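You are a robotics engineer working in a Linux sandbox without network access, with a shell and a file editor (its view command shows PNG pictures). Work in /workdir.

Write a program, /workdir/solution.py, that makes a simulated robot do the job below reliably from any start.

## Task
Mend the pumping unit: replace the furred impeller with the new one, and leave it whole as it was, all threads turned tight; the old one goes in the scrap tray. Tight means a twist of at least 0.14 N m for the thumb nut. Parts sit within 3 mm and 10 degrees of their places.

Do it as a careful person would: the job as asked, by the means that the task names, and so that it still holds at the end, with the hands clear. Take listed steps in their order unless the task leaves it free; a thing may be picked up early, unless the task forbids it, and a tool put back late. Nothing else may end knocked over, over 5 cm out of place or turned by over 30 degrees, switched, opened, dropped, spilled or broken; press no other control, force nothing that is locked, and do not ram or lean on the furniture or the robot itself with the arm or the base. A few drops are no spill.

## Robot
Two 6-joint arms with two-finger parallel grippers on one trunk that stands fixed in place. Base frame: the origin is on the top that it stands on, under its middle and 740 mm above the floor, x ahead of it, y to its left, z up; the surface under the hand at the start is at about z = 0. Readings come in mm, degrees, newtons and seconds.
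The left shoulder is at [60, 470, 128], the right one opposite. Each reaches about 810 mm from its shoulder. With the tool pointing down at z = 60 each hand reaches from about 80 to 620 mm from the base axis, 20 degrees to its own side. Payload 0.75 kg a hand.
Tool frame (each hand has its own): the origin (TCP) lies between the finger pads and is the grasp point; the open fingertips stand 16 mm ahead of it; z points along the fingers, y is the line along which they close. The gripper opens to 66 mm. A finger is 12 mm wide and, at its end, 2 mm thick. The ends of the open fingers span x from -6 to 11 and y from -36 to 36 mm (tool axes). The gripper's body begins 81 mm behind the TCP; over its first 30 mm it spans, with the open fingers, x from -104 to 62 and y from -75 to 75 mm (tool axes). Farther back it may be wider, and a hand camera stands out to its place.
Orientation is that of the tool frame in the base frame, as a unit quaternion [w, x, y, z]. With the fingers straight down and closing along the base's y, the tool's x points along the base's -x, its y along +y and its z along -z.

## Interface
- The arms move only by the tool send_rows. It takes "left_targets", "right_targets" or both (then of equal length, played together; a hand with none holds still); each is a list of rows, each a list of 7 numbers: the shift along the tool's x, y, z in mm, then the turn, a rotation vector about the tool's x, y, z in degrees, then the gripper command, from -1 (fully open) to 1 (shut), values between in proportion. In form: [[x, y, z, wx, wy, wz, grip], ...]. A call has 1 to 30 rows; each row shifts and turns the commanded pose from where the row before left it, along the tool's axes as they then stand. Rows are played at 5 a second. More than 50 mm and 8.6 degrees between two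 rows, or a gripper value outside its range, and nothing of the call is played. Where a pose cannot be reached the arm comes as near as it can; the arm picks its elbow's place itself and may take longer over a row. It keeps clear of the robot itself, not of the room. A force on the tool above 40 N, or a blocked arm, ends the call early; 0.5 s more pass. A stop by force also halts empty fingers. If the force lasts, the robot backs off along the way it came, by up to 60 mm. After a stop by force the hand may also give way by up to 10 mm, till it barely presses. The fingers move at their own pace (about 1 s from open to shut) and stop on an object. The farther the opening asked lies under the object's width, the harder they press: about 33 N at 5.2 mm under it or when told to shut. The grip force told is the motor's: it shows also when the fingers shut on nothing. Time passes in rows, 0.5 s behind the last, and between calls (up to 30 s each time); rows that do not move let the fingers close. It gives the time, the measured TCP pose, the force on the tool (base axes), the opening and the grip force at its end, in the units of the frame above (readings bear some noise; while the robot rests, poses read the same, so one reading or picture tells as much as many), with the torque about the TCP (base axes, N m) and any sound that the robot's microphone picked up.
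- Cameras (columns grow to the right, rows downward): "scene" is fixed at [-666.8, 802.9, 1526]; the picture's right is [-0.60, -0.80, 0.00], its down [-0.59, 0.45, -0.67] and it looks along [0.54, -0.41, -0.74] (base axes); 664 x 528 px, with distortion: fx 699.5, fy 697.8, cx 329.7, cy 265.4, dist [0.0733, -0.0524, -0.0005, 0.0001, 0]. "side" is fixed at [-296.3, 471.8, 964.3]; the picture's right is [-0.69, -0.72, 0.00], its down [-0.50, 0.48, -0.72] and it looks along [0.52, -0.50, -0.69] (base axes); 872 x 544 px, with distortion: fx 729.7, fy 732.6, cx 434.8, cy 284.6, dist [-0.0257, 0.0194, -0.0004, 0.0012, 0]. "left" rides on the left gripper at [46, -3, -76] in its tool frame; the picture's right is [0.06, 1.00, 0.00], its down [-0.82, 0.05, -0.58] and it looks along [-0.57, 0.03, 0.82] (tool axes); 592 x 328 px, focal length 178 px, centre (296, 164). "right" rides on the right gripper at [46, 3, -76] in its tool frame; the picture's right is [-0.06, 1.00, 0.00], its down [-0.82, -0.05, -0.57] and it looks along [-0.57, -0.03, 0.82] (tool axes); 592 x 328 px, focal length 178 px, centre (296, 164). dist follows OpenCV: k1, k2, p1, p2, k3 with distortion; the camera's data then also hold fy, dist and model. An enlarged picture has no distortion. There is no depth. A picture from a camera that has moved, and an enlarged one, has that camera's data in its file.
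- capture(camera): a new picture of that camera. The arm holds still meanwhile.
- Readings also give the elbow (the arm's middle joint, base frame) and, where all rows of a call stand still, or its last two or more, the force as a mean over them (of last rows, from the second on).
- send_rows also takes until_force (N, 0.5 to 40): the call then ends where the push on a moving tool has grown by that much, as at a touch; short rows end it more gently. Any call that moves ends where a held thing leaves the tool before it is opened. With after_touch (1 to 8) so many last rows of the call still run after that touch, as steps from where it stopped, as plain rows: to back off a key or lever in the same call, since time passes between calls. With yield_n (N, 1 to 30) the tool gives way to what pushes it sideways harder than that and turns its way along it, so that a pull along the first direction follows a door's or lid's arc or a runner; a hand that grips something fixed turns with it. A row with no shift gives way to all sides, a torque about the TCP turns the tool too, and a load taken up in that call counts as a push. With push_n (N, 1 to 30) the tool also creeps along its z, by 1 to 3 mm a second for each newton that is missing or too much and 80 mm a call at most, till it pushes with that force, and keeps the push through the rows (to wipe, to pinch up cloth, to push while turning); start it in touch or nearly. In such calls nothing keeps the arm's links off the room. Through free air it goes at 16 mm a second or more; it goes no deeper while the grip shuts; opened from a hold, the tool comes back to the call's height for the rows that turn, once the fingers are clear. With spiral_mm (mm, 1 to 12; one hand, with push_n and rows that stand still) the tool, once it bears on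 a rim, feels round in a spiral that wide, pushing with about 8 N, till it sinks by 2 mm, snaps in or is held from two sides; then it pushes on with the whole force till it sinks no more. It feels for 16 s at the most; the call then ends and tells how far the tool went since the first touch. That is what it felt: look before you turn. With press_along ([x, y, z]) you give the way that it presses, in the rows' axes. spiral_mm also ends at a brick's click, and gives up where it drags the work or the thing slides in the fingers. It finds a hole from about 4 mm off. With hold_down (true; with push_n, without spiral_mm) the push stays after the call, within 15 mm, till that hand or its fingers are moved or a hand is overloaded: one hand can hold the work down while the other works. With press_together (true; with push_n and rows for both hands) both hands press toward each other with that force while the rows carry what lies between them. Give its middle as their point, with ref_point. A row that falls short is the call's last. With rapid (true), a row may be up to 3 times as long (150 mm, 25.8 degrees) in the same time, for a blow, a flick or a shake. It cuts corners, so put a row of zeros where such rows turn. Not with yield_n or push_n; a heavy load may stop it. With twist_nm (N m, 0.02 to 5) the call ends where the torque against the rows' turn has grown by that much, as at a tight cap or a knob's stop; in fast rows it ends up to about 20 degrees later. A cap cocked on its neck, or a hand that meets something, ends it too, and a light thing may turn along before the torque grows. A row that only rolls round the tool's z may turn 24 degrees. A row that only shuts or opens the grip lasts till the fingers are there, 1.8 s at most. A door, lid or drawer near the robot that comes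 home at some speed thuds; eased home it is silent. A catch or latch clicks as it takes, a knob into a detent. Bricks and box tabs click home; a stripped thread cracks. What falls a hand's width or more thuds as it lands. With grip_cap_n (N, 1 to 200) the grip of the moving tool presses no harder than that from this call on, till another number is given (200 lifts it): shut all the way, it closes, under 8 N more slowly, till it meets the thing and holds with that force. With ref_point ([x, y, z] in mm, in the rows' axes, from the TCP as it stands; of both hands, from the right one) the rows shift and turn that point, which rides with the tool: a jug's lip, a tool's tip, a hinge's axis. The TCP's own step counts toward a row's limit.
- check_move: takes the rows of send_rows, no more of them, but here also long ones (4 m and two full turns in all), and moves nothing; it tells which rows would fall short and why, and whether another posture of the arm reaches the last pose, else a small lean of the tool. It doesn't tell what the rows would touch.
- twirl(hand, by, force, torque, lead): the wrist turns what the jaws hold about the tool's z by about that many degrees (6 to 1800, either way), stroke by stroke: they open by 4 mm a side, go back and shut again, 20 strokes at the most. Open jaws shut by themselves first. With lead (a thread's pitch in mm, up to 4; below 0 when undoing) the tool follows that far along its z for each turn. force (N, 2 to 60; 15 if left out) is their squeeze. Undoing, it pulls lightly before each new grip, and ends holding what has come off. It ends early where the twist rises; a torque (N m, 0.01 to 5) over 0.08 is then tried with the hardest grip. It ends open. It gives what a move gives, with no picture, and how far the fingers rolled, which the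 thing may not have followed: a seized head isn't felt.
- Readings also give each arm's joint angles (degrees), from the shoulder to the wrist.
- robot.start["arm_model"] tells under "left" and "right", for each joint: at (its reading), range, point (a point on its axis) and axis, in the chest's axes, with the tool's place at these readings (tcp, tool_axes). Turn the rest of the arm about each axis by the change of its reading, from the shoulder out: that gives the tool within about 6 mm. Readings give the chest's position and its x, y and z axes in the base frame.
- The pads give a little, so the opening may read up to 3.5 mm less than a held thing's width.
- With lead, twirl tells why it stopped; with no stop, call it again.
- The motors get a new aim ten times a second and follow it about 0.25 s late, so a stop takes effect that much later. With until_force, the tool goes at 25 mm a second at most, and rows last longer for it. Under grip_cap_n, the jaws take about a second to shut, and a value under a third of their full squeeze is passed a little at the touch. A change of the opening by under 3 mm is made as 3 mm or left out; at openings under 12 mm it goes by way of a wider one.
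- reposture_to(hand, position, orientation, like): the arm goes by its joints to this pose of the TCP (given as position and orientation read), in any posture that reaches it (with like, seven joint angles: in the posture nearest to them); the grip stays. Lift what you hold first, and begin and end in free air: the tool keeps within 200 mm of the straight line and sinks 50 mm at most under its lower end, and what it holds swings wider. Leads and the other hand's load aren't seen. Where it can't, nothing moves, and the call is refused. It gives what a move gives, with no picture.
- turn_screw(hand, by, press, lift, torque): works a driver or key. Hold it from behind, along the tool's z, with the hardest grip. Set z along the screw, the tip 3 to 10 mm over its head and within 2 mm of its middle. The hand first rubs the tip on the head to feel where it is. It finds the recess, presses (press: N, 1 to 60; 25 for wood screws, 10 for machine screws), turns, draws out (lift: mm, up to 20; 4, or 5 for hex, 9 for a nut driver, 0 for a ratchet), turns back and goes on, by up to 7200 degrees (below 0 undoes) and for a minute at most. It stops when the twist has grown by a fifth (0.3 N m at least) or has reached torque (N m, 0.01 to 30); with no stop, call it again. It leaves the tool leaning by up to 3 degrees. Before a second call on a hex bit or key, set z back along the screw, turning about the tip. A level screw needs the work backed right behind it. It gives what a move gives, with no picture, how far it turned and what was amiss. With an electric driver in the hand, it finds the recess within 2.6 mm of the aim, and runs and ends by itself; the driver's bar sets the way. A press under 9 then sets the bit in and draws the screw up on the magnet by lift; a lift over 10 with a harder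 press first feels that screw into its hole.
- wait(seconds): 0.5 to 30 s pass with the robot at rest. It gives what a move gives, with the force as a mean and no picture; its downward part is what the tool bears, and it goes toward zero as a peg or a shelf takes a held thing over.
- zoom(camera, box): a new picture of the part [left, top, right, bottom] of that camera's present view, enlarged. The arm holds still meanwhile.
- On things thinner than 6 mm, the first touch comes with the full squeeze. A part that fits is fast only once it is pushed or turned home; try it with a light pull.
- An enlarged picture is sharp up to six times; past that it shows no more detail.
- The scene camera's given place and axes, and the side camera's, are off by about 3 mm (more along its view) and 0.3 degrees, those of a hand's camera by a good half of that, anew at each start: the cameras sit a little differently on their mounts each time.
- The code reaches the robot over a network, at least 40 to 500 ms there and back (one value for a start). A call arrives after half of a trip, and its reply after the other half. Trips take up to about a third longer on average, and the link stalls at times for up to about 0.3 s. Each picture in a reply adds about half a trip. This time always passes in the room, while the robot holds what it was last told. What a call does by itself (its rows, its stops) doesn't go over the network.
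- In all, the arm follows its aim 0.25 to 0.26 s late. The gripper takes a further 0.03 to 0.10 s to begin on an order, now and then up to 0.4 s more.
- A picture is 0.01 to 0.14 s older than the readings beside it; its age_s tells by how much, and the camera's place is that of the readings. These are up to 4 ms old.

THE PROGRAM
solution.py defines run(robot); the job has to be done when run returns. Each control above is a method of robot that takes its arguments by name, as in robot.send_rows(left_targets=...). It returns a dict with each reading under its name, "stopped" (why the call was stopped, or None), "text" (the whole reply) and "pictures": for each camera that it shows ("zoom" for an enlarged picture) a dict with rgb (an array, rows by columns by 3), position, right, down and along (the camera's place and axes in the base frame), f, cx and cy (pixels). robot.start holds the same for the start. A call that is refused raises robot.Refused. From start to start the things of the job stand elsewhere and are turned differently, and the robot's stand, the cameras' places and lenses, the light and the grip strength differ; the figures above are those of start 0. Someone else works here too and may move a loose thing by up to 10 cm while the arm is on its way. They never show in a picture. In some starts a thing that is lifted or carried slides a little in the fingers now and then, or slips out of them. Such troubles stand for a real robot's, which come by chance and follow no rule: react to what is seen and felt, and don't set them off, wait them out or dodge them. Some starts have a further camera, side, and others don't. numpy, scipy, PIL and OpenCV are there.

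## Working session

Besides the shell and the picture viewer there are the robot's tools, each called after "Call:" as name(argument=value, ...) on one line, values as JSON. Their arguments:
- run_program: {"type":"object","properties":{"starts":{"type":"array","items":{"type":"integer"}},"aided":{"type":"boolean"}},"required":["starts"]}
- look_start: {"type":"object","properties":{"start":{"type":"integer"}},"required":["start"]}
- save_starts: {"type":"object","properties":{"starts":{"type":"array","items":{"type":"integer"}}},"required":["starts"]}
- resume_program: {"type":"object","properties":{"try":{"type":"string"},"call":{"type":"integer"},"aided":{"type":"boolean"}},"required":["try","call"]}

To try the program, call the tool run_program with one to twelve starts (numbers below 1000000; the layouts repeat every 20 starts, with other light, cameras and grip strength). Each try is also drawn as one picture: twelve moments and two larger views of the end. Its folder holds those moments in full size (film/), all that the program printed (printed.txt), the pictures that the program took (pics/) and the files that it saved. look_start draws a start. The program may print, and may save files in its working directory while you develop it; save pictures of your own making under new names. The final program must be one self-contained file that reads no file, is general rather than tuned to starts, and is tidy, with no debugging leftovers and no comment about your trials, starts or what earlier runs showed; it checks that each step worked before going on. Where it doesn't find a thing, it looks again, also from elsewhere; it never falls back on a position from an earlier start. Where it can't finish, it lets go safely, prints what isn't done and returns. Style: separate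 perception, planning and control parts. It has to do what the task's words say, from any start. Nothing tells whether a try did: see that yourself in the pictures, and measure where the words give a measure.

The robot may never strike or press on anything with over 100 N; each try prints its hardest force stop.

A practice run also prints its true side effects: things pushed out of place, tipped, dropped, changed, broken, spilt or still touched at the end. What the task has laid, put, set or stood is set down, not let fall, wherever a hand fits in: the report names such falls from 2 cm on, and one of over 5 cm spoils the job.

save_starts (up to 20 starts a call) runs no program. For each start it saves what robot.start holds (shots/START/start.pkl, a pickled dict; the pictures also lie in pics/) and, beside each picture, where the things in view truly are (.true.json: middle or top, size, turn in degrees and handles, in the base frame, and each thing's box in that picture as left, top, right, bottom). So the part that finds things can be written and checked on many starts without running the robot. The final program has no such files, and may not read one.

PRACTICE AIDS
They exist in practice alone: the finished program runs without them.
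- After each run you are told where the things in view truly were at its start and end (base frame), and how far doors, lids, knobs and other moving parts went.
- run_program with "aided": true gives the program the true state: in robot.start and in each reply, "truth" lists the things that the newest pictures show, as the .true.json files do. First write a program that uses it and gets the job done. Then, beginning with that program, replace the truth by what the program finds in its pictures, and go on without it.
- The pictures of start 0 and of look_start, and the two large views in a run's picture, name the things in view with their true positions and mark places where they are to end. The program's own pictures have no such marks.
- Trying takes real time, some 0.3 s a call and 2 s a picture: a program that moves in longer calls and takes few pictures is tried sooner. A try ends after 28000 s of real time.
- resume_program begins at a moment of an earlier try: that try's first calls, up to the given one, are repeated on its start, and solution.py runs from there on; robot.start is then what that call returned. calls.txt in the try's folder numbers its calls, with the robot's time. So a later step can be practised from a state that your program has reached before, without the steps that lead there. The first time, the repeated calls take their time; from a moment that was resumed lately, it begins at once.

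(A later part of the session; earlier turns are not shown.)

```bash
cd /workdir; cat src/g_job.py
```

```text
# ----------------------------------------------------------------------------
# Control: looking about, and handling loose things
# ----------------------------------------------------------------------------

LEANS = (0, 8, -8, 16, -16, 24, -24)


class Bench:
    """Both arms and what they know of the table. The main arm is the one nearer to the pump."""

    def __init__(self, robot, things):
        self.robot = robot
        self.arms = [Arm(robot, side) for side in ("right", "left")]
        self.things = things
        self.table = self.main = self.helper = None
        self.sightings = {arm: [] for arm in self.arms}
        self.views = []

    @property
    def pump(self):
        return self.table.pump

    def rest(self, arm):
        goal = pointing_down([230, arm.nominal.shoulder[1], 330])
        if np.linalg.norm(difference(goal, arm.pose)[:3]) > 30:
            arm.move(at_height(arm.pose, max(arm.pose[2, 3], LOOKOUT_HEIGHT)))
            arm.move(goal)

    def use(self, arm):
        for other in self.arms:
            if other is not arm:
                self.rest(other)
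        return arm

    def arm_for(self, place):
        if level_distance(place, self.main.model.shoulder) < 560:
            return self.main
        return min(self.arms, key=lambda arm: level_distance(place, arm.model.shoulder))

    def fixed_views(self):
        cameras = [camera for camera in ("scene", "side") if camera in self.robot.start["pictures"]]
        return [View(self.robot.capture(camera=camera)["pictures"][camera]) for camera in cameras]

    # The pump, and the arms' own errors

    def survey(self):
        for arm in self.arms:
            self.rest(arm)
        self.views = self.fixed_views()
        self.table = Table(self.locate_pump(), self.things)
        toward_right = self.pump[:3, 3] - [0, 25, 0]
        self.main, self.helper = sorted(self.arms, key=lambda arm: level_distance(toward_right, arm.model.shoulder))
        self.views += self.calibrate(self.helper) + self.calibrate(self.main)
        self.table.learn(self.views)

    def locate_pump(self):
        def views():
            yield from self.views
            for x, arm in itertools.product((250, 120, 380), self.arms):
                self.use(arm).move(lookout(arm.model, np.array([x, 0, 0]), 180, 340))
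                yield arm.look()

        for view in views():
            pump = find_pump(view)
            if pump is not None:
                return stood_up(pump, view.eye)
        raise Trouble("the pump is nowhere to be seen")

    def add_sighting(self, arm, seen):
        if abs(wrap(yaw_of(seen) - yaw_of(self.pump))) > 90:
            seen = seen @ upright((0, 0, 0), 180)
        self.sightings[arm].append((arm.joints, inverse(arm.pose) @ seen))
        arm.model = calibrated(arm.nominal, self.sightings[arm], self.pump)

    def calibrate(self, arm):
        """Corrects the arm's model by looks at the whole pump, and returns their views."""
        looks = []
        for stand_off, height, farthest in ((170, 330, 450), (90, 290, 480), (30, 255, 490), (130, 270, 470), (60, 310, 460)):
            self.use(arm).move(lookout(arm.model, self.pump[:3, 3], stand_off, height, farthest))
            view = arm.look()
            looks.append((view, arm.joints))
            seen = find_pump(view)
            if seen is not None:
                self.add_sighting(arm, seen)
            if len(self.sightings[arm]) == 3:
                break
        if not self.sightings[arm]:
            raise Trouble(f"the {arm.side} hand can't see the pump")
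        for view, joints in looks:
            view.pose = arm.model.forward(joints) @ arm.mount
        return [view for view, _ in looks]

    def sight_pump(self, *hiding):
        """Corrects the main arm's model so that it is exact over the shaft. `hiding` is what is in the way."""
        arm, top = self.main, make_pose(UP * PUMP_TOP)
        view = arm.look(np.vstack([slab_corners(self.pump, slab) for slab in (PUMP_SLABS[0], (0, 0, 40, RIM_HEIGHT))]))
        for points in hiding:
            view.block(points, 0.015)
        fit = measure(view, open_pump_edges, self.pump, [2, 2, 2, 0.5, 0.5, 0.5], 2.5, PUMP_TOP)
        if not fit.good:
            raise Trouble("the pump doesn't look as it should")
        arm.model = arm.model.corrected((self.pump @ top - fit.pose @ top)[:3, 3])

    # Loose things

    def find(self, thing, arm=None):
        """Looks where the thing was last seen, then where pictures suggest it is, then all over."""
        def places():
            if thing.pose is not None:
                yield thing.place * [1, 1, 0]
                self.views = self.fixed_views()
            views = [self.table.masked(view) for view in self.views]
            yield from likely_places(views, thing, self.table.open_places(thing), count=3)
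            yield from level_grid([140, 300], [0, -220, 220, -380, 380]).reshape(-1, 3)

        for place in places():
            if self.look_for(self.use(arm or self.arm_for(place)), thing, place):
                return
        raise Trouble(f"the {thing.name} is nowhere to be seen")

    def look_for(self, arm, thing, place):
        def look(*around):
            view = arm.look(*around)
            if arm.held:
                view.block(arm.held.bulk(arm.held_pose))
            return view

        arm.travel(lookout(arm.model, place, 60 if arm.held else 0))
        view = look()
        places = self.table.open_places(thing)
        places = places[level_distance(places, place) < 200]
        for spot in likely_places([self.table.masked(view)], thing, places, count=3):
            guess = upright(spot, 0 if thing.pose is None else yaw_of(thing.pose))
            fit = measure_on_table(look(thing.bulk(guess), thing.radius / 2 + 8), thing, guess)
            if fit.good:
                thing.pose, thing.lost = upright(fit.pose[:3, 3] * [1, 1, 0], yaw_of(fit.pose)), False
                self.table.learn([view])
                return True
        return False

    def hover(self, arm, part, tool):
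        arm.set_opening(part.gape)
        arm.travel(shifted(tool, UP * part.headroom))

    def grip(self, arm, part, tool, force=200, tolerance=1.0):
        arm.come_down(tool, tolerance)
        arm.shut(min(force, part.squeeze))
        if abs(arm.opening - part.width) > 3:
            arm.set_opening(part.gape)
            part.lost = True
            raise Trouble(f"the fingers missed the {part.name}")
        arm.held, arm.hold = part, inverse(arm.pose) @ part.pose
        arm.hold[1, 3] = 0

    def pick_up(self, arm, part, leans=(0,)):
        """Takes a part from the table, after a last look at it from close by."""
        tool = self.table.best_grasp(arm.model, part, leans)
        if tool is None:
            raise Trouble(f"there is no room to grip the {part.name}")
        self.hover(self.use(arm), part, tool)
        fit = measure_part(arm.look(part.bulk(part.pose)), part, part.pose, [3, 3, 2], [0.5, 0.5])
        if not fit.good:
            raise Trouble(f"the {part.name} isn't where it was")
        shift = fit.pose[:3, 3] - part.place
        part.pose = shifted(part.pose, shift)
        self.grip(arm, part, shifted(tool, shift))
        arm.move(shifted(arm.pose, UP * 30), step=8)

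    def measure_hold(self, arm):
        """Sees how the part lies in the fingers."""
        fit = measure_held(arm.look(arm.held.bulk(arm.held_pose)), arm.held, arm.held_pose, arm.pose)
        if fit.good:
            arm.hold = inverse(arm.pose) @ fit.pose
        return fit.good

    def let_go(self, arm):
        arm.relax()
        part = arm.release()
        arm.set_opening(part.gape)
        arm.move(shifted(arm.pose, UP * part.headroom), step=8)

    def set_down(self, arm, pose):
        """Stands the held part in this pose; tells whether it got there."""
        arm.travel(shifted(pose, UP * 35) @ inverse(arm.hold))
        self.measure_hold(arm)
        tool = pose @ inverse(arm.hold)
        arm.move(shifted(tool, UP * 5), step=7)
        arm.move(shifted(tool, UP * -1), step=2, touching=True)
        if arm.pose[2, 3] > tool[2, 3] + 7:
            arm.move(shifted(tool, UP * 35), step=8)
            return False
        self.let_go(arm)
        return True

    def park(self, arm, users):
        """Stands the held part on a bare spot from which each of the users can take it."""
        part = arm.held
        for place in itertools.islice(self.table.free_spots(part, [user.model for user in users]), 12):
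            pose = self.table.best_release(arm.model, part, arm.hold, place)
            if pose is not None and self.set_down(arm, pose):
                return
        raise Trouble(f"there is no room to set the {part.name} down")

    def fetch(self, part):
        """Gets a part from the table into the main hand, by way of a better spot if need be."""
        self.find(part)
        if self.table.best_grasp(self.main.model, part) is None:
            arm = self.pick_up_anyhow(part, [self.main, self.helper])
            self.park(arm, {arm, self.main})
            self.find(part)
        self.pick_up(self.main, part)

    def pick_up_anyhow(self, part, arms):
        """Takes the part with the first of these arms that can, and returns that arm."""
        for arm in arms:
            if self.table.best_grasp(arm.model, part, LEANS) is not None:
                self.pick_up(arm, part, LEANS)
                return arm
        raise Trouble(f"the {part.name} is out of reach")

    def clear_hands(self):
        """Leaves both hands empty and high up."""
        for arm in self.arms:
            arm.estimate_aim()
            if arm.pose[2, 3] < TRAVEL_CLEARANCE + 20:
                arm.move(at_height(arm.pose, TRAVEL_CLEARANCE + 30), step=12)
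            if arm.held:
                self.park(arm, [arm])


# ----------------------------------------------------------------------------
# Control: the repair
# ----------------------------------------------------------------------------

WRIST_SWING = 160.0
STROKE_LEAD = 0.71  # mm that the nut travels in one stroke
TIGHT = 0.2  # N m, beyond the wrist's own friction
SEARCH = [(0, 0, 0), (0, 0, 0), (1.2, 0, 3), (-1.2, 0, -3), (0, 1.2, -3), (0, -1.2, 3), (2.2, 0, 6), (-2.2, 0, -6)]
ATTEMPTS = 5


class Repair:
    """The steps of the job. Each can be tried again from wherever it left the parts."""

    def __init__(self, robot):
        things = make_things()
        self.strainer, self.cover, self.nut, self.old, self.new, self.tray = things
        self.bench = Bench(robot, things)
        self.key_yaw = None  # of the shaft's square

    @property
    def arm(self):
        return self.bench.main

    def steps(self):
        return [
            ("look the table over", self.survey),
            ("take off the strainer", partial(self.remove, self.strainer)),
            ("take off the inlet cover", partial(self.remove, self.cover)),
            ("take off the thumb nut", partial(self.remove, self.nut)),
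            ("put the furred impeller in the scrap tray", self.scrap),
            ("fit the new impeller", partial(self.refit, self.new)),
            ("screw the thumb nut tight", partial(self.refit, self.nut)),
            ("put on the inlet cover", partial(self.refit, self.cover)),
            ("put on the strainer", partial(self.refit, self.strainer)),
        ]

    def attempt(self, step):
        """Tries a step till it works; tells whether it did."""
        for number in range(ATTEMPTS):
            try:
                if number:
                    self.bench.clear_hands()
                step()
                return True
            except (Trouble, self.bench.robot.Refused) as trouble:
                print(f"Trouble: {trouble}.")
        return False

    def withdraw(self):
        self.bench.clear_hands()
        for arm in self.bench.arms:
            self.bench.rest(arm)

    def survey(self):
        self.bench.survey()
        for part in (self.strainer, self.cover, self.nut, self.old):
            part.pose = self.on_pump(part.seat)
        self.bench.find(self.tray)
        self.bench.find(self.new)

    def on_pump(self, height, yaw=None):
        return upright(self.bench.pump[:3, 3] + UP * height, yaw_of(self.bench.pump) if yaw is None else yaw)

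    def outward_yaw(self, like=None):
        """The tool's yaw over the pump with the wrist least rolled, up to quarter turns from `like`."""
        yaw = self.arm.model.outward_yaw(self.bench.pump[:3, 3])
        return yaw if like is None else yaw + wrap(like - yaw, 90)

    def inspect(self, part):
        """Looks for the part on the pump from just above; tells whether it is there."""
        bench, guess = self.bench, self.on_pump(part.seat, yaw_of(part.pose))
        if level_distance(self.arm.pose[:3, 3], guess[:3, 3]) > 10 or abs(self.arm.pose[2, 3] - part.seat - 70) > 40:
            bench.hover(bench.use(self.arm), part, part.grasp(self.outward_yaw(), pose=guess))
        bench.sight_pump(part.bulk(guess))
        fit = measure_on_pump(self.arm.look(part.bulk(guess), 14), part, guess)
        if fit.good:
            part.pose, part.lost = fit.pose, False
        return fit.good

    def trace(self, part):
        """Finds a part that fell."""
        if part.lost and not (level_distance(part.place, self.bench.pump[:3, 3]) < 60 and self.inspect(part)):
            self.bench.find(part)

    # Taking apart

    def remove(self, part):
        self.trace(part)
        if not part.lies_about:
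            self.take_off(part)
            self.bench.park(self.arm, [self.arm])

    def take_off(self, part):
        bench, arm = self.bench, self.bench.use(self.arm)
        bench.hover(arm, part, part.grasp(self.outward_yaw()))
        self.inspect(part)
        if part is self.old:
            self.key_yaw = yaw_of(part.pose)
        part.pose = self.on_pump(part.seat if part.is_home else part.place[2], yaw_of(part.pose))
        if part is self.nut:
            self.unscrew()
        else:
            tool = part.grasp(self.outward_yaw(yaw_of(part.pose) + 45 if part.keyed else None))
            bench.hover(arm, part, tool)
            bench.grip(arm, part, tool)
        gripped = arm.pose
        arm.move(shifted(gripped, UP * 8), step=2, touching=True)
        if arm.pose[2, 3] < gripped[2, 3] + 4:
            if not arm.strain(shifted(gripped, UP * max(4, part.entry - part.place[2])), 36, 2):
                bench.let_go(arm)
                raise Trouble(f"the {part.name} doesn't come off")
        arm.move(at_height(gripped, max(arm.pose[2, 3], gripped[2, 3] + part.mouth + 8 - part.place[2])), step=5)

    def regrip_nut(self, height, wrist, force=200):
        arm, nut = self.arm, self.nut
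        if arm.held:
            arm.relax()
            arm.release()
            arm.set_opening(nut.gape)
        arm.roll(wrist - arm.joints[5])
        arm.estimate_aim()
        nut.pose = self.on_pump(height)
        self.bench.grip(arm, nut, nut.grasp(yaw_of(arm.pose)), force, tolerance=1.3)

    def unscrew(self):
        arm, nut = self.arm, self.nut
        start = nut.place[2]
        for stroke in range(14):
            height = min(start + stroke * STROKE_LEAD, nut.entry - 2)
            self.regrip_nut(height, WRIST_SWING)
            if stroke == 0:
                arm.roll(-30, step=4)
            arm.roll(-WRIST_SWING - arm.joints[5], advance=-STROKE_LEAD)
            if height > nut.entry - 4.5:
                before = arm.pose
                arm.move(shifted(before, UP * 5), step=2, touching=True)
                if arm.pose[2, 3] > before[2, 3] + 2.8:
                    return
        self.bench.let_go(arm)
        raise Trouble("the thumb nut doesn't come off")

    def scrap(self):
        bench, old, tray = self.bench, self.old, self.tray

        def into_tray(arm, hold):
            return bench.table.best_release(arm.model, old, hold, tray.place + UP * tray.floor, tray)

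        self.trace(old)
        if not old.lies_about:
            self.take_off(old)
            if into_tray(self.arm, self.arm.hold) is None:
                bench.park(self.arm, bench.arms)
        arm = self.arm
        if not arm.held:
            bench.find(old)
            if tray.holds(old):
                return
            arm = bench.pick_up_anyhow(old, sorted(bench.arms, key=lambda arm: level_distance(tray.place, arm.model.shoulder)))
        bench.find(tray, arm)
        pose = into_tray(arm, arm.hold)
        if pose is None or not bench.set_down(arm, pose):
            raise Trouble("the hand can't get into the scrap tray")
        bench.find(tray, arm)
        bench.find(old, arm)
        if not tray.holds(old):
            raise Trouble("the furred impeller isn't in the scrap tray")

    # Putting together

    def refit(self, part):
        self.remove(part)
        self.bench.fetch(part)
        self.enter(part)
        if part is self.nut:
            self.screw_on()
        else:
            self.press_home(part)

    def home_yaw(self, part):
        """How the held part is to be turned on the pump."""
        in_hand = yaw_of(self.arm.held_pose) - yaw_of(self.arm.pose)
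        if part.keyed:
            return self.outward_yaw(self.key_yaw - in_hand) + in_hand
        return self.outward_yaw() + WRIST_SWING + in_hand if part is self.nut else yaw_of(self.bench.pump)

    def enter(self, part):
        """Lowers the held part into line with the shaft."""
        arm = self.arm
        for x, y, turn in SEARCH:
            arm.travel(self.on_pump(part.mouth + 8, self.home_yaw(part)) @ inverse(arm.hold))
            self.bench.measure_hold(arm)
            self.bench.sight_pump(part.bulk(arm.held_pose))
            tool = shifted(self.on_pump(0, self.home_yaw(part) + turn), [x, y, 0]) @ inverse(arm.hold)
            arm.move(shifted(tool, UP * (part.mouth + 4)), step=6)
            arm.come_down(shifted(tool, UP * (part.mouth + 1.5)), 0.7)
            arm.move(shifted(tool, UP * (part.entry - 6)), step=2, touching=True)
            if arm.held_pose[2, 3] < part.entry or arm.strain(shifted(tool, UP * part.entry), 15, 2):
                return
            arm.move(shifted(tool, UP * (part.mouth + 8)), step=4)
        raise Trouble(f"the {part.name} doesn't go on")

    def press_home(self, part):
        bench, arm = self.bench, self.arm
        for _ in range(3):
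            if not arm.held:
                bench.grip(arm, part, part.grasp(yaw_of(arm.pose)))
            tool = at_height(arm.pose, arm.pose[2, 3] + part.seat - arm.held_pose[2, 3])
            arm.move(shifted(tool, UP * -2), step=3, touching=True)
            arm.strain(shifted(tool, UP * -10), 32, 3)
            bench.let_go(arm)
            if not self.inspect(part):
                part.lost = True
                break
            if part.is_home:
                return
        raise Trouble(f"the {part.name} doesn't go home")

    def screw_on(self):
        arm, nut = self.arm, self.nut
        idle = []
        for stroke in range(14):
            if stroke:
                self.regrip_nut(max(nut.entry - 2.3 - stroke * STROKE_LEAD, nut.seat), -WRIST_SWING, force=22)
            if not arm.roll(WRIST_SWING - arm.joints[5], step=8, advance=STROKE_LEAD, twist_nm=0.1):
                idle.append(arm.twist)
                continue
            self.bench.let_go(arm)
            if self.inspect(nut) and nut.is_home:
                return self.tighten(np.median(idle or [0.05]) + TIGHT)
        if arm.held:
            self.bench.let_go(arm)
        raise Trouble("the thumb nut doesn't run down its thread")

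    def tighten(self, twist):
        """Turns the nut in small steps till the wrist works with this twist; grips anew where the fingers slip."""
        arm = self.arm
        for _ in range(4):
            self.regrip_nut(self.nut.seat, -60)
            start, readings = arm.pose, [0.0]
            while arm.joints[5] < WRIST_SWING and level_distance(arm.pose[:3, 3], start[:3, 3]) < 1.5:
                arm.roll(2.5)
                readings.append(arm.twist)
                if np.mean(readings[-2:]) > twist:
                    return self.bench.let_go(arm)
        self.bench.let_go(arm)
        raise Trouble("the thumb nut doesn't get tight")


def run(robot):
    repair = Repair(robot)
    steps = repair.steps()
    while steps and repair.attempt(steps[0][1]):
        steps.pop(0)
    repair.attempt(repair.withdraw)
    print("Not done: " + "; ".join(name for name, _ in steps) + "." if steps else "The pump is mended.")
```

```bash
cd /workdir; cat src/b_edges.py src/c_models.py
```

```text
# ----------------------------------------------------------------------------
# Perception: pictures, and models fitted to the edges in them
# ----------------------------------------------------------------------------

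LIGHT, WARM, GREEN, BRASS = np.eye(4)
YELLOW = WARM + 2 * GREEN


def camera_pose(picture):
    return pose_from_axes(picture["position"], [picture["right"], picture["down"], picture["along"]])


class View:
    """A picture, white-balanced on the grey table, with the pose of its camera."""

    def __init__(self, picture, pose=None):
        self.pose = camera_pose(picture) if pose is None else pose
        self.focal = np.array([picture["f"], picture.get("fy", picture["f"])], float)
        self.centre = np.array([picture["cx"], picture["cy"]], float) - 0.5
        self.lens = picture.get("dist")
        self.raw = picture["rgb"]
        self.size = np.array(self.raw.shape[1::-1])
        self.blocked = np.zeros(self.raw.shape[:2], np.uint8)
        rgb = cv2.GaussianBlur(self.raw.astype(np.float32), (0, 0), 0.7) + 2
        red, green, blue = cv2.split(rgb / self.grey_of(rgb))
        light = (red + green + blue) / 3
        self.layers = cv2.merge([light, red - blue, green - (red + blue) / 2, 2 * (green - blue) / (light + 10)])

    @staticmethod
    def grey_of(rgb):
        pixels = rgb[::3, ::3].reshape(-1, 3)
        level = pixels.mean(1)
        tint = np.log(pixels / level[:, None])
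        grey = np.zeros(3)
        for spread in (0.3, 0.2, 0.1):
            near = np.abs(tint - grey).max(1) < spread
            if near.sum() < 50:
                break
            near &= level >= np.percentile(level[near], 90) * 0.55
            grey = np.median(tint[near], axis=0)
        return np.exp(grey).astype(np.float32)

    @property
    def eye(self):
        return self.pose[:3, 3]

    def project(self, points):
        local = (np.asarray(points, float) - self.eye) @ self.pose[:3, :3]
        flat = local[..., :2] / np.maximum(local[..., 2:], 1e-3)
        if self.lens is not None:
            k1, k2, p1, p2, k3 = self.lens
            x, y = np.moveaxis(np.clip(flat, -1.2, 1.2), -1, 0)
            r2 = x * x + y * y
            gain = 1 + k1 * r2 + k2 * r2**2 + k3 * r2**3
            flat = np.stack([x * gain + 2 * p1 * x * y + p2 * (r2 + 2 * x * x),
                             y * gain + p1 * (r2 + 2 * y * y) + 2 * p2 * x * y], -1)
        return flat * self.focal + self.centre

    def sample(self, pixels):
        """The layers at a 2-D array of pixels; NaN where the picture doesn't show them."""
        grid = np.clip(pixels, -9, 9999).astype(np.float32)
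        values = cv2.remap(self.layers, grid, None, cv2.INTER_LINEAR, borderMode=cv2.BORDER_REPLICATE)
        blocked = cv2.remap(self.blocked, grid, None, cv2.INTER_NEAREST, borderValue=1)
        values[blocked > 0] = np.nan
        return values

    def shades(self, points):
        """Log brightness and the tints at a 2-D array of points in the room."""
        values = self.sample(self.project(points))
        light = values[..., :1] + 10
        return np.concatenate([np.log(light), values[..., 1:3] / light, values[..., 3:]], -1)

    def box_around(self, points, margin):
        """The part of the picture to enlarge for these points, with a margin in mm."""
        pixels = self.project(points)
        room = margin * self.focal[0] / np.linalg.norm(points - self.eye, axis=1).min()
        half = np.maximum(np.ptp(pixels, axis=0) / 2 + room, self.size / 12)
        half = np.minimum(half, self.size / 2)
        middle = np.clip((pixels.min(0) + pixels.max(0)) / 2, half, self.size - half)
        return [int(value) for value in (*(middle - half), *(middle + half))]

    def block(self, points, margin=0.0):
        """Marks the convex hull of these points as hidden."""
        hull = cv2.convexHull(np.clip(self.project(points), -9999, 9999).astype(np.int32))
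        cv2.fillConvexPoly(self.blocked, hull, 1)
        cv2.polylines(self.blocked, [hull], True, 1, max(1, int(2 * margin * self.focal[0])))


class Edges:
    """Points on a model's edges. Seen from above, the inner side is left of `along`.

    `layer` names what is higher on the inner side; with `either`, it may also be lower.
    The true edge strays from the points by up to `rough` mm.
    """

    def __init__(self, points, along, layer, either=False, rough=0.3):
        self.points = np.asarray(points, float)
        self.along = np.broadcast_to(along, self.points.shape)
        self.layer = np.broadcast_to(layer, (len(self), len(LIGHT)))
        self.either = np.broadcast_to(either, len(self))
        self.rough = np.broadcast_to(rough, len(self))

    def __len__(self):
        return len(self.points)

    def __getitem__(self, keep):
        return Edges(*(field[keep] for field in vars(self).values()))

    def __add__(self, other):
        return Edges(*map(np.concatenate, zip(vars(self).values(), vars(other).values())))

    def sight_radius(self, eye, height):
        """How far from the z axis each line of sight passes this height; 0 if it ends above it."""
        share = (height - eye[2]) / (self.points[:, 2] - eye[2])
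        crossing = eye[:2] + (self.points[:, :2] - eye[:2]) * share[:, None]
        return np.where(share < 1, np.linalg.norm(crossing, axis=1), 0.0)

    def behind(self, eye, *discs):
        """Without the points that these discs (radius, height) about the z axis hide."""
        hidden = [(self.points[:, 2] < height) & (self.sight_radius(eye, height) < radius) for radius, height in discs]
        return self[~np.any(hidden, axis=0)]

    def through(self, eye, radius, height):
        """Without the points that lie under this round opening and aren't seen through it."""
        return self[self.sight_radius(eye, height) < radius]


def joined(edges):
    return sum(edges[1:], edges[0])


def circle(radius, height, layer, count=48, centre=(0, 0), **traits):
    angles = np.arange(count) * 2 * np.pi / count
    cos, sin, zero = np.cos(angles), np.sin(angles), np.zeros(count)
    points = np.c_[centre[0] + radius * cos, centre[1] + radius * sin, zero + height]
    return Edges(points, np.c_[-sin, cos, zero], layer, **traits)


def line(start, end, layer, count=12):
    start, end = np.array(start, float), np.array(end, float)
    points = start + (end - start) * ((np.arange(count) + 0.5) / count)[:, None]
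    return Edges(points, (end - start) / np.linalg.norm(end - start), layer)


def facing(edges, eye):
    """For the points of an upright wall: by what sine it faces the eye."""
    sight = eye - edges.points
    return np.sum(np.cross(edges.along, UP) * sight, 1) / np.linalg.norm(sight, axis=1)


def cylinder(radius, bottom, top, eye, layer, count=48, **traits):
    """The outline of an upright cylinder: its foot where its wall is seen, else its top."""
    edges = circle(radius, top, layer, count, **traits)
    edges.points[facing(edges, eye) > 0, 2] = bottom
    return edges


def rectangle(half_x, half_y, height, layer, inset, spacing):
    corners = np.array([[1, -1], [1, 1], [-1, 1], [-1, -1]]) * [half_x, half_y]
    sides = []
    for start, end in zip(corners, np.roll(corners, -1, 0)):
        length = np.linalg.norm(end - start)
        cut = (end - start) / length * inset
        sides.append(line([*(start + cut), height], [*(end - cut), height], layer, int(length / spacing)))
    return joined(sides)


def edges_in(view, model, pose):
    """A model is a function of the eye's place in its frame that gives the edges to be seen."""
    return model(transform(inverse(pose), view.eye))


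def match_edges(view, pose, edges, reach):
    """Seeks each edge within `reach` mm of where the pose puts it.

    Returns the places found, the edges' normals in the picture, and their contrast.
    """
    points = transform(pose, edges.points)
    pixels = view.project(points)
    along = view.project(points + edges.along @ pose[:3, :3].T * 0.1) - pixels
    normals = np.c_[-along[:, 1], along[:, 0]] / (np.linalg.norm(along, axis=1)[:, None] + 1e-9)
    spans = np.maximum(2.0, reach * view.focal[0] / np.linalg.norm(points - view.eye, axis=1))
    widest = int(np.ceil(spans.max()))
    steps = np.arange(-widest - 3, widest + 4)
    values = view.sample(pixels[:, None] + normals[:, None] * steps[:, None])
    light = values[..., 0]
    slopes = values[:, :-4] + values[:, 1:-3] - values[:, 3:-1] - values[:, 4:]
    slopes[..., :3] /= (light[:, :-4] + light[:, 4:] + 20)[..., None]
    slope = np.einsum("nsk,nk->ns", slopes * [1, 1, 1, 0.25], edges.layer)
    slope = np.nan_to_num(np.where(edges.either[:, None], np.abs(slope), slope), nan=np.inf)
    before, here, after = slope[:, :-2], slope[:, 1:-1], slope[:, 2:]
    offsets = steps[3:-3]
    peak = np.isfinite(here) & (here >= before) & (here > after) & (np.abs(offsets) <= spans[:, None])
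    score = np.where(peak, np.sqrt(np.clip(here, 0, 1)), 0) * np.exp(-((offsets / spans[:, None]) ** 2))
    pick = np.arange(len(edges)), score.argmax(1)
    found = score[pick] > 0
    before, here, after = (np.where(found, side[pick], fill) for side, fill in ((before, 0), (here, 1), (after, 0)))
    offset = offsets[pick[1]] + 0.5 * (before - after) / (before - 2 * here + after)
    shown = np.isfinite(light[:, widest + 3])
    contrast = np.where(shown, np.where(found, here, 0), np.nan)
    return pixels + normals * offset[:, None], normals, contrast


@dataclass
class Fit:
    """A model's pose as fitted; `share` is the part of its edges in view that were found."""

    pose: np.ndarray
    share: float = 0.0
    count: int = 0

    @property
    def good(self):
        return self.share >= 0.55 and self.count >= 20


def fit_model(view, model, guess, slack, reaches, pivot=0.0, faint=0.03):
    """Fits a model, seeking its edges within each of `reaches` in turn.

    `slack` tells how far the guess may be off along and about its axes, at the height `pivot`.
    """
    moved, slack = np.zeros(6), np.asarray(slack, float)
    pose_at = partial(nudged, guess, pivot=pivot)
    for reach in reaches:
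        edges = edges_in(view, model, pose_at(moved))
        if len(edges) < 8:
            return Fit(guess)
        places, normals, contrast = match_edges(view, pose_at(moved), edges, reach)
        shown = np.isfinite(contrast).sum()
        found = np.nan_to_num(contrast) > faint
        if found.sum() < 8:
            return Fit(guess)
        points, places, normals = edges.points[found], places[found], normals[found]
        trust = np.minimum(1.0, contrast[found] / (4 * faint))
        per_mm = view.focal[0] / np.linalg.norm(transform(guess, points) - view.eye, axis=1)
        rough = edges.rough[found]
        scatter = np.maximum(0.5, (0.2 * reach + rough - 0.3) * per_mm)

        def misses(change):
            return np.sum((view.project(transform(pose_at(change), points)) - places) * normals, 1) / scatter

        for _ in range(5):
            miss = misses(moved)
            slopes = np.array([misses(moved + step) - miss for step in np.eye(6) * 0.01]).T / 0.01
            weights = trust / (1 + miss**2) ** 2
            curvature = slopes.T @ (slopes * weights[:, None]) + np.diag(slack**-2)
            moved = moved - np.linalg.solve(curvature, slopes.T @ (weights * miss) + moved / slack**2)
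    count = int((np.abs(misses(moved) * scatter) < np.maximum(1.2, rough * per_mm)).sum())
    return Fit(pose_at(moved), count / shown, count)


def pose_scores(view, edges, poses, reach):
    """How well each pose parts the inner side of these level edges from the outer, up to 1."""
    inward = np.cross(UP, edges.along) * reach
    probes = np.concatenate([edges.points + inward * share for share in (1, 0.4, -0.4, -1)])
    scores = []
    for some in np.array_split(np.asarray(poses), len(poses) // 2000 + 1):
        points = probes @ some[:, :3, :3].transpose(0, 2, 1) + some[:, None, :3, 3]
        shades = view.shades(points).reshape(len(some), 4, len(edges), -1)
        steps = np.einsum("psnk,nk->psn", shades[:, :2] - shades[:, :1:-1], edges.layer) / 0.3
        steps = np.where(edges.either, np.abs(steps) / 2, steps)
        scores.append(np.nan_to_num(np.clip(steps, -1, 1), nan=0.15).mean((1, 2)))
    return np.concatenate(scores)


def best_poses(view, model, guess, changes, reach, pivot=0.0, count=1):
    """Of these changes to the guess, the ones that suit the picture best."""
    edges = edges_in(view, model, guess)
    poses = [nudged(guess, change, pivot) for change in changes]
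    scores = pose_scores(view, edges[:: len(edges) // 80 + 1], poses, reach)
    return [poses[index] for index in np.argsort(-scores)[:count]]


def measure(view, model, guess, slack, reach, pivot=0.0):
    """Searches round the guess in steps of about `reach` mm, and fits the model there."""
    shifts = itertools.product(*(steps_within(2 * span, reach * gain) for span, gain in zip(slack, (0.8, 0.8, 2.0))))
    starts = best_poses(view, model, guess, [(*shift, 0, 0, 0) for shift in shifts], reach, count=3)
    reaches = np.geomspace(1.5 * reach, 0.7, 4)
    fits = [fit_model(view, model, start, slack, reaches, pivot) for start in (guess, *starts)]
    return max(fits, key=lambda fit: fit.count * fit.share)


# ----------------------------------------------------------------------------
# Perception: the shapes of the fingers, the pump and the loose things
# ----------------------------------------------------------------------------

FINGERTIP = 16.0
FULL_OPENING = 66.0
PUMP_TOP = 170.0
RIM_HEIGHT = 158.3


def finger_corners(opening, side):
    """A finger's outline as its camera sees it, from the far edge round to the near one."""
    far, near, outer = np.array([[-2.0, 0, FINGERTIP], [7.85, 0, FINGERTIP], [7.95, 1, FINGERTIP]])
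    corners = np.array([far + [-17.6, 4.4, -40], far, near, outer, outer + [10, 8, -40]])
    return (corners + [0, opening / 2, 0]) * [1, side, 1]


def finger_bulk(opening, side):
    root = np.array([[-25, 3, -70], [-25, 90, -70], [24, 60, -40], [22, 15, -35]])
    return np.vstack([finger_corners(opening, side), (root + [0, opening / 2, 0]) * [1, side, 1]])


def finger_edges(opening, eye):
    edges = []
    for side in (1, -1):
        far_root, far, near, outer, root = finger_corners(opening, side)
        spans = [(far + (far_root - far) * 0.4, far), (far, near), (outer, outer + (root - outer) * 0.5)]
        edges += [line(*span[::-side], -LIGHT, 14) for span in spans]
    return joined(edges)


def raised(model, height, eye):
    edges = model(eye - UP * height)
    edges.points[:, 2] += height
    return edges


def board_edges(eye):
    outline = rectangle(65.25, 95.0, 17.7, WARM, 8, 5)
    outline.points[facing(outline, eye) > 0, 2] = 7.0
    bolts = [circle(6.6, 20.1, -WARM, 10, (x, y)) for x in (-50.25, 50.25) for y in (-82.2, 82.2)]
    return joined([outline, *bolts]).behind(eye, (38, 162), (49, 134), (53, 95), (53, 55))


def whole_pump_edges(eye):
    return board_edges(eye).behind(eye, (45, 188)) + raised(strainer_edges, 134, eye)


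def open_pump_edges(eye):
    flange = cylinder(46.15, 131.2, 134, eye, -WARM, 60).behind(eye, (38, 158), (38, 149), (38, 140))
    mouth, chamfer = circle(32, RIM_HEIGHT, -LIGHT, 60), circle(31, RIM_HEIGHT - 1, -LIGHT, 60)
    rim = circle(36.05, RIM_HEIGHT, LIGHT, 60, either=True)
    return joined([board_edges(eye), flange, rim, mouth[facing(mouth, eye) > 0], chamfer[facing(chamfer, eye) < 0]])


def strainer_edges(eye):
    plate = circle(42.4, 54, GREEN, 72)
    return plate[facing(plate, eye) < -0.05] + circle(16.6, 68.7, LIGHT, 24, either=True)


def cover_edges(eye):
    flange = cylinder(36, 4.4, 8.4, eye, -LIGHT, 72).behind(eye, (22, 24))
    return flange + circle(21.1, 24.5, LIGHT, 24, either=True) + circle(15.9, 24.5, LIGHT, 24, either=True)


def nut_edges(eye):
    outline = cylinder(11.3, 1.8, 12, eye, BRASS, 72, rough=0.6)
    return outline[np.abs(facing(outline, eye)) > 0.02] + circle(2.85, 13.3, LIGHT, 24, either=True)


def impeller_edges(colour, eye):
    disc = cylinder(26, 1, 2.7, eye, colour, 72).behind(eye, (10, 20))
    return disc + circle(9, 20.15, LIGHT, 24, either=True)


def key_edges(eye):
    """What shows how an impeller is turned: its square hole and its vanes."""
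    outline = np.c_[[11, 16.9, 24.3, 25.4, 17.5, 11], [-1.4, -2, -6.2, -4.15, 0.35, 1.05], np.full(6, 10.6)]
    vanes = [transform(upright((0, 0, 0), yaw), outline) for yaw in range(0, 360, 90)]
    sides = [line(vane[index], vane[index + 1], LIGHT, 4) for vane in vanes for index in (0, 1, 3, 4)]
    return joined(sides).behind(eye, (10, 20), (10, 15)) + rectangle(3.27, 3.27, 21, -LIGHT, 0.9, 0.9)


def tray_edges(eye):
    return rectangle(60, 75, 25.5, -GREEN, 15, 5)


@dataclass(eq=False)
class Thing:
    """A loose thing. Its frame lies in the middle of its underside."""

    name: str
    model: Callable
    colour: np.ndarray  # the layer in which it stands out from the table
    radius: float
    rim: float  # the height at which it is that wide
    height: float
    pose: np.ndarray = None
    lost: bool = False  # it fell from its pose

    @property
    def place(self):
        return self.pose[:3, 3]

    @property
    def lies_about(self):
        return self.pose is not None and self.place[2] < 30

    def bulk(self, pose):
        """Points round the thing when it is in this pose."""
        return transform(pose, np.vstack([circle(self.radius, z, LIGHT, 16).points for z in (0, self.height)]))

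    def slabs(self):
        """The room that it takes: half length, half width, rounding and height."""
        return [(0, 0, self.radius, self.height)]


@dataclass(eq=False)
class Tray(Thing):
    floor: float = 4.0

    def slabs(self):
        return [(60, 75, 0, self.height)]

    def holds(self, part):
        inside = transform(inverse(self.pose), part.place)
        return np.all(np.abs(inside) < [60 - part.radius / 2, 75 - part.radius / 2, 15])


@dataclass(eq=False)
class Part(Thing):
    """A part of the pump. Heights on the pump are those of its underside."""

    width: float = 0.0  # where it is gripped
    tips: float = 0.0  # the fingertips' height on it
    ahead: float = 3.0  # where its axis lies along the tool's x
    squeeze: float = 200.0
    seat: float = 0.0  # at home
    entry: float = 0.0  # it gets below this without a push if it is in line
    mouth: float = 0.0  # it is clear of the pump above this
    keyed: bool = False

    @property
    def gape(self):
        return self.width + 13

    @property
    def headroom(self):
        """How far over its grasp the hand waits."""
        return self.height - self.tips + 22

    @property
    def is_home(self):
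        return abs(self.place[2] - self.seat) < 2.2 and tilt_of(self.pose) < 5

    def grasp(self, yaw, lean=0.0, pose=None):
        """The tool's pose that grips the part, leaning about the line on which the fingers close."""
        height = self.tips + 6 * abs(np.sin(np.radians(lean)))
        tips = pointing_down(transform(self.pose if pose is None else pose, UP * height), yaw)
        return tips @ make_pose(matrix=rotation([0, lean, 0])) @ make_pose([-self.ahead, 0, -FINGERTIP])


def make_things():
    def impeller(name, colour):
        return Part(name, partial(impeller_edges, colour), colour, 26, 3, 21,
                    width=17.3, tips=14, seat=142, entry=157, mouth=175, keyed=True)

    strainer = Part("strainer", strainer_edges, GREEN, 43, 45, 68.7,
                    width=33, tips=57.5, squeeze=25, seat=134, entry=145, mouth=179)
    cover = Part("inlet cover", cover_edges, -LIGHT, 36, 7, 24.5,
                 width=41.3, tips=12, squeeze=25, seat=154, entry=156.5, mouth=163)
    nut = Part("thumb nut", nut_edges, BRASS, 11, 9, 13,
               width=20.7, tips=2, ahead=0, seat=163, entry=171, mouth=175)
    tray = Tray("scrap tray", tray_edges, -GREEN, 68, 20, 25)
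    return strainer, cover, nut, impeller("furred impeller", YELLOW), impeller("new impeller", LIGHT), tray
```

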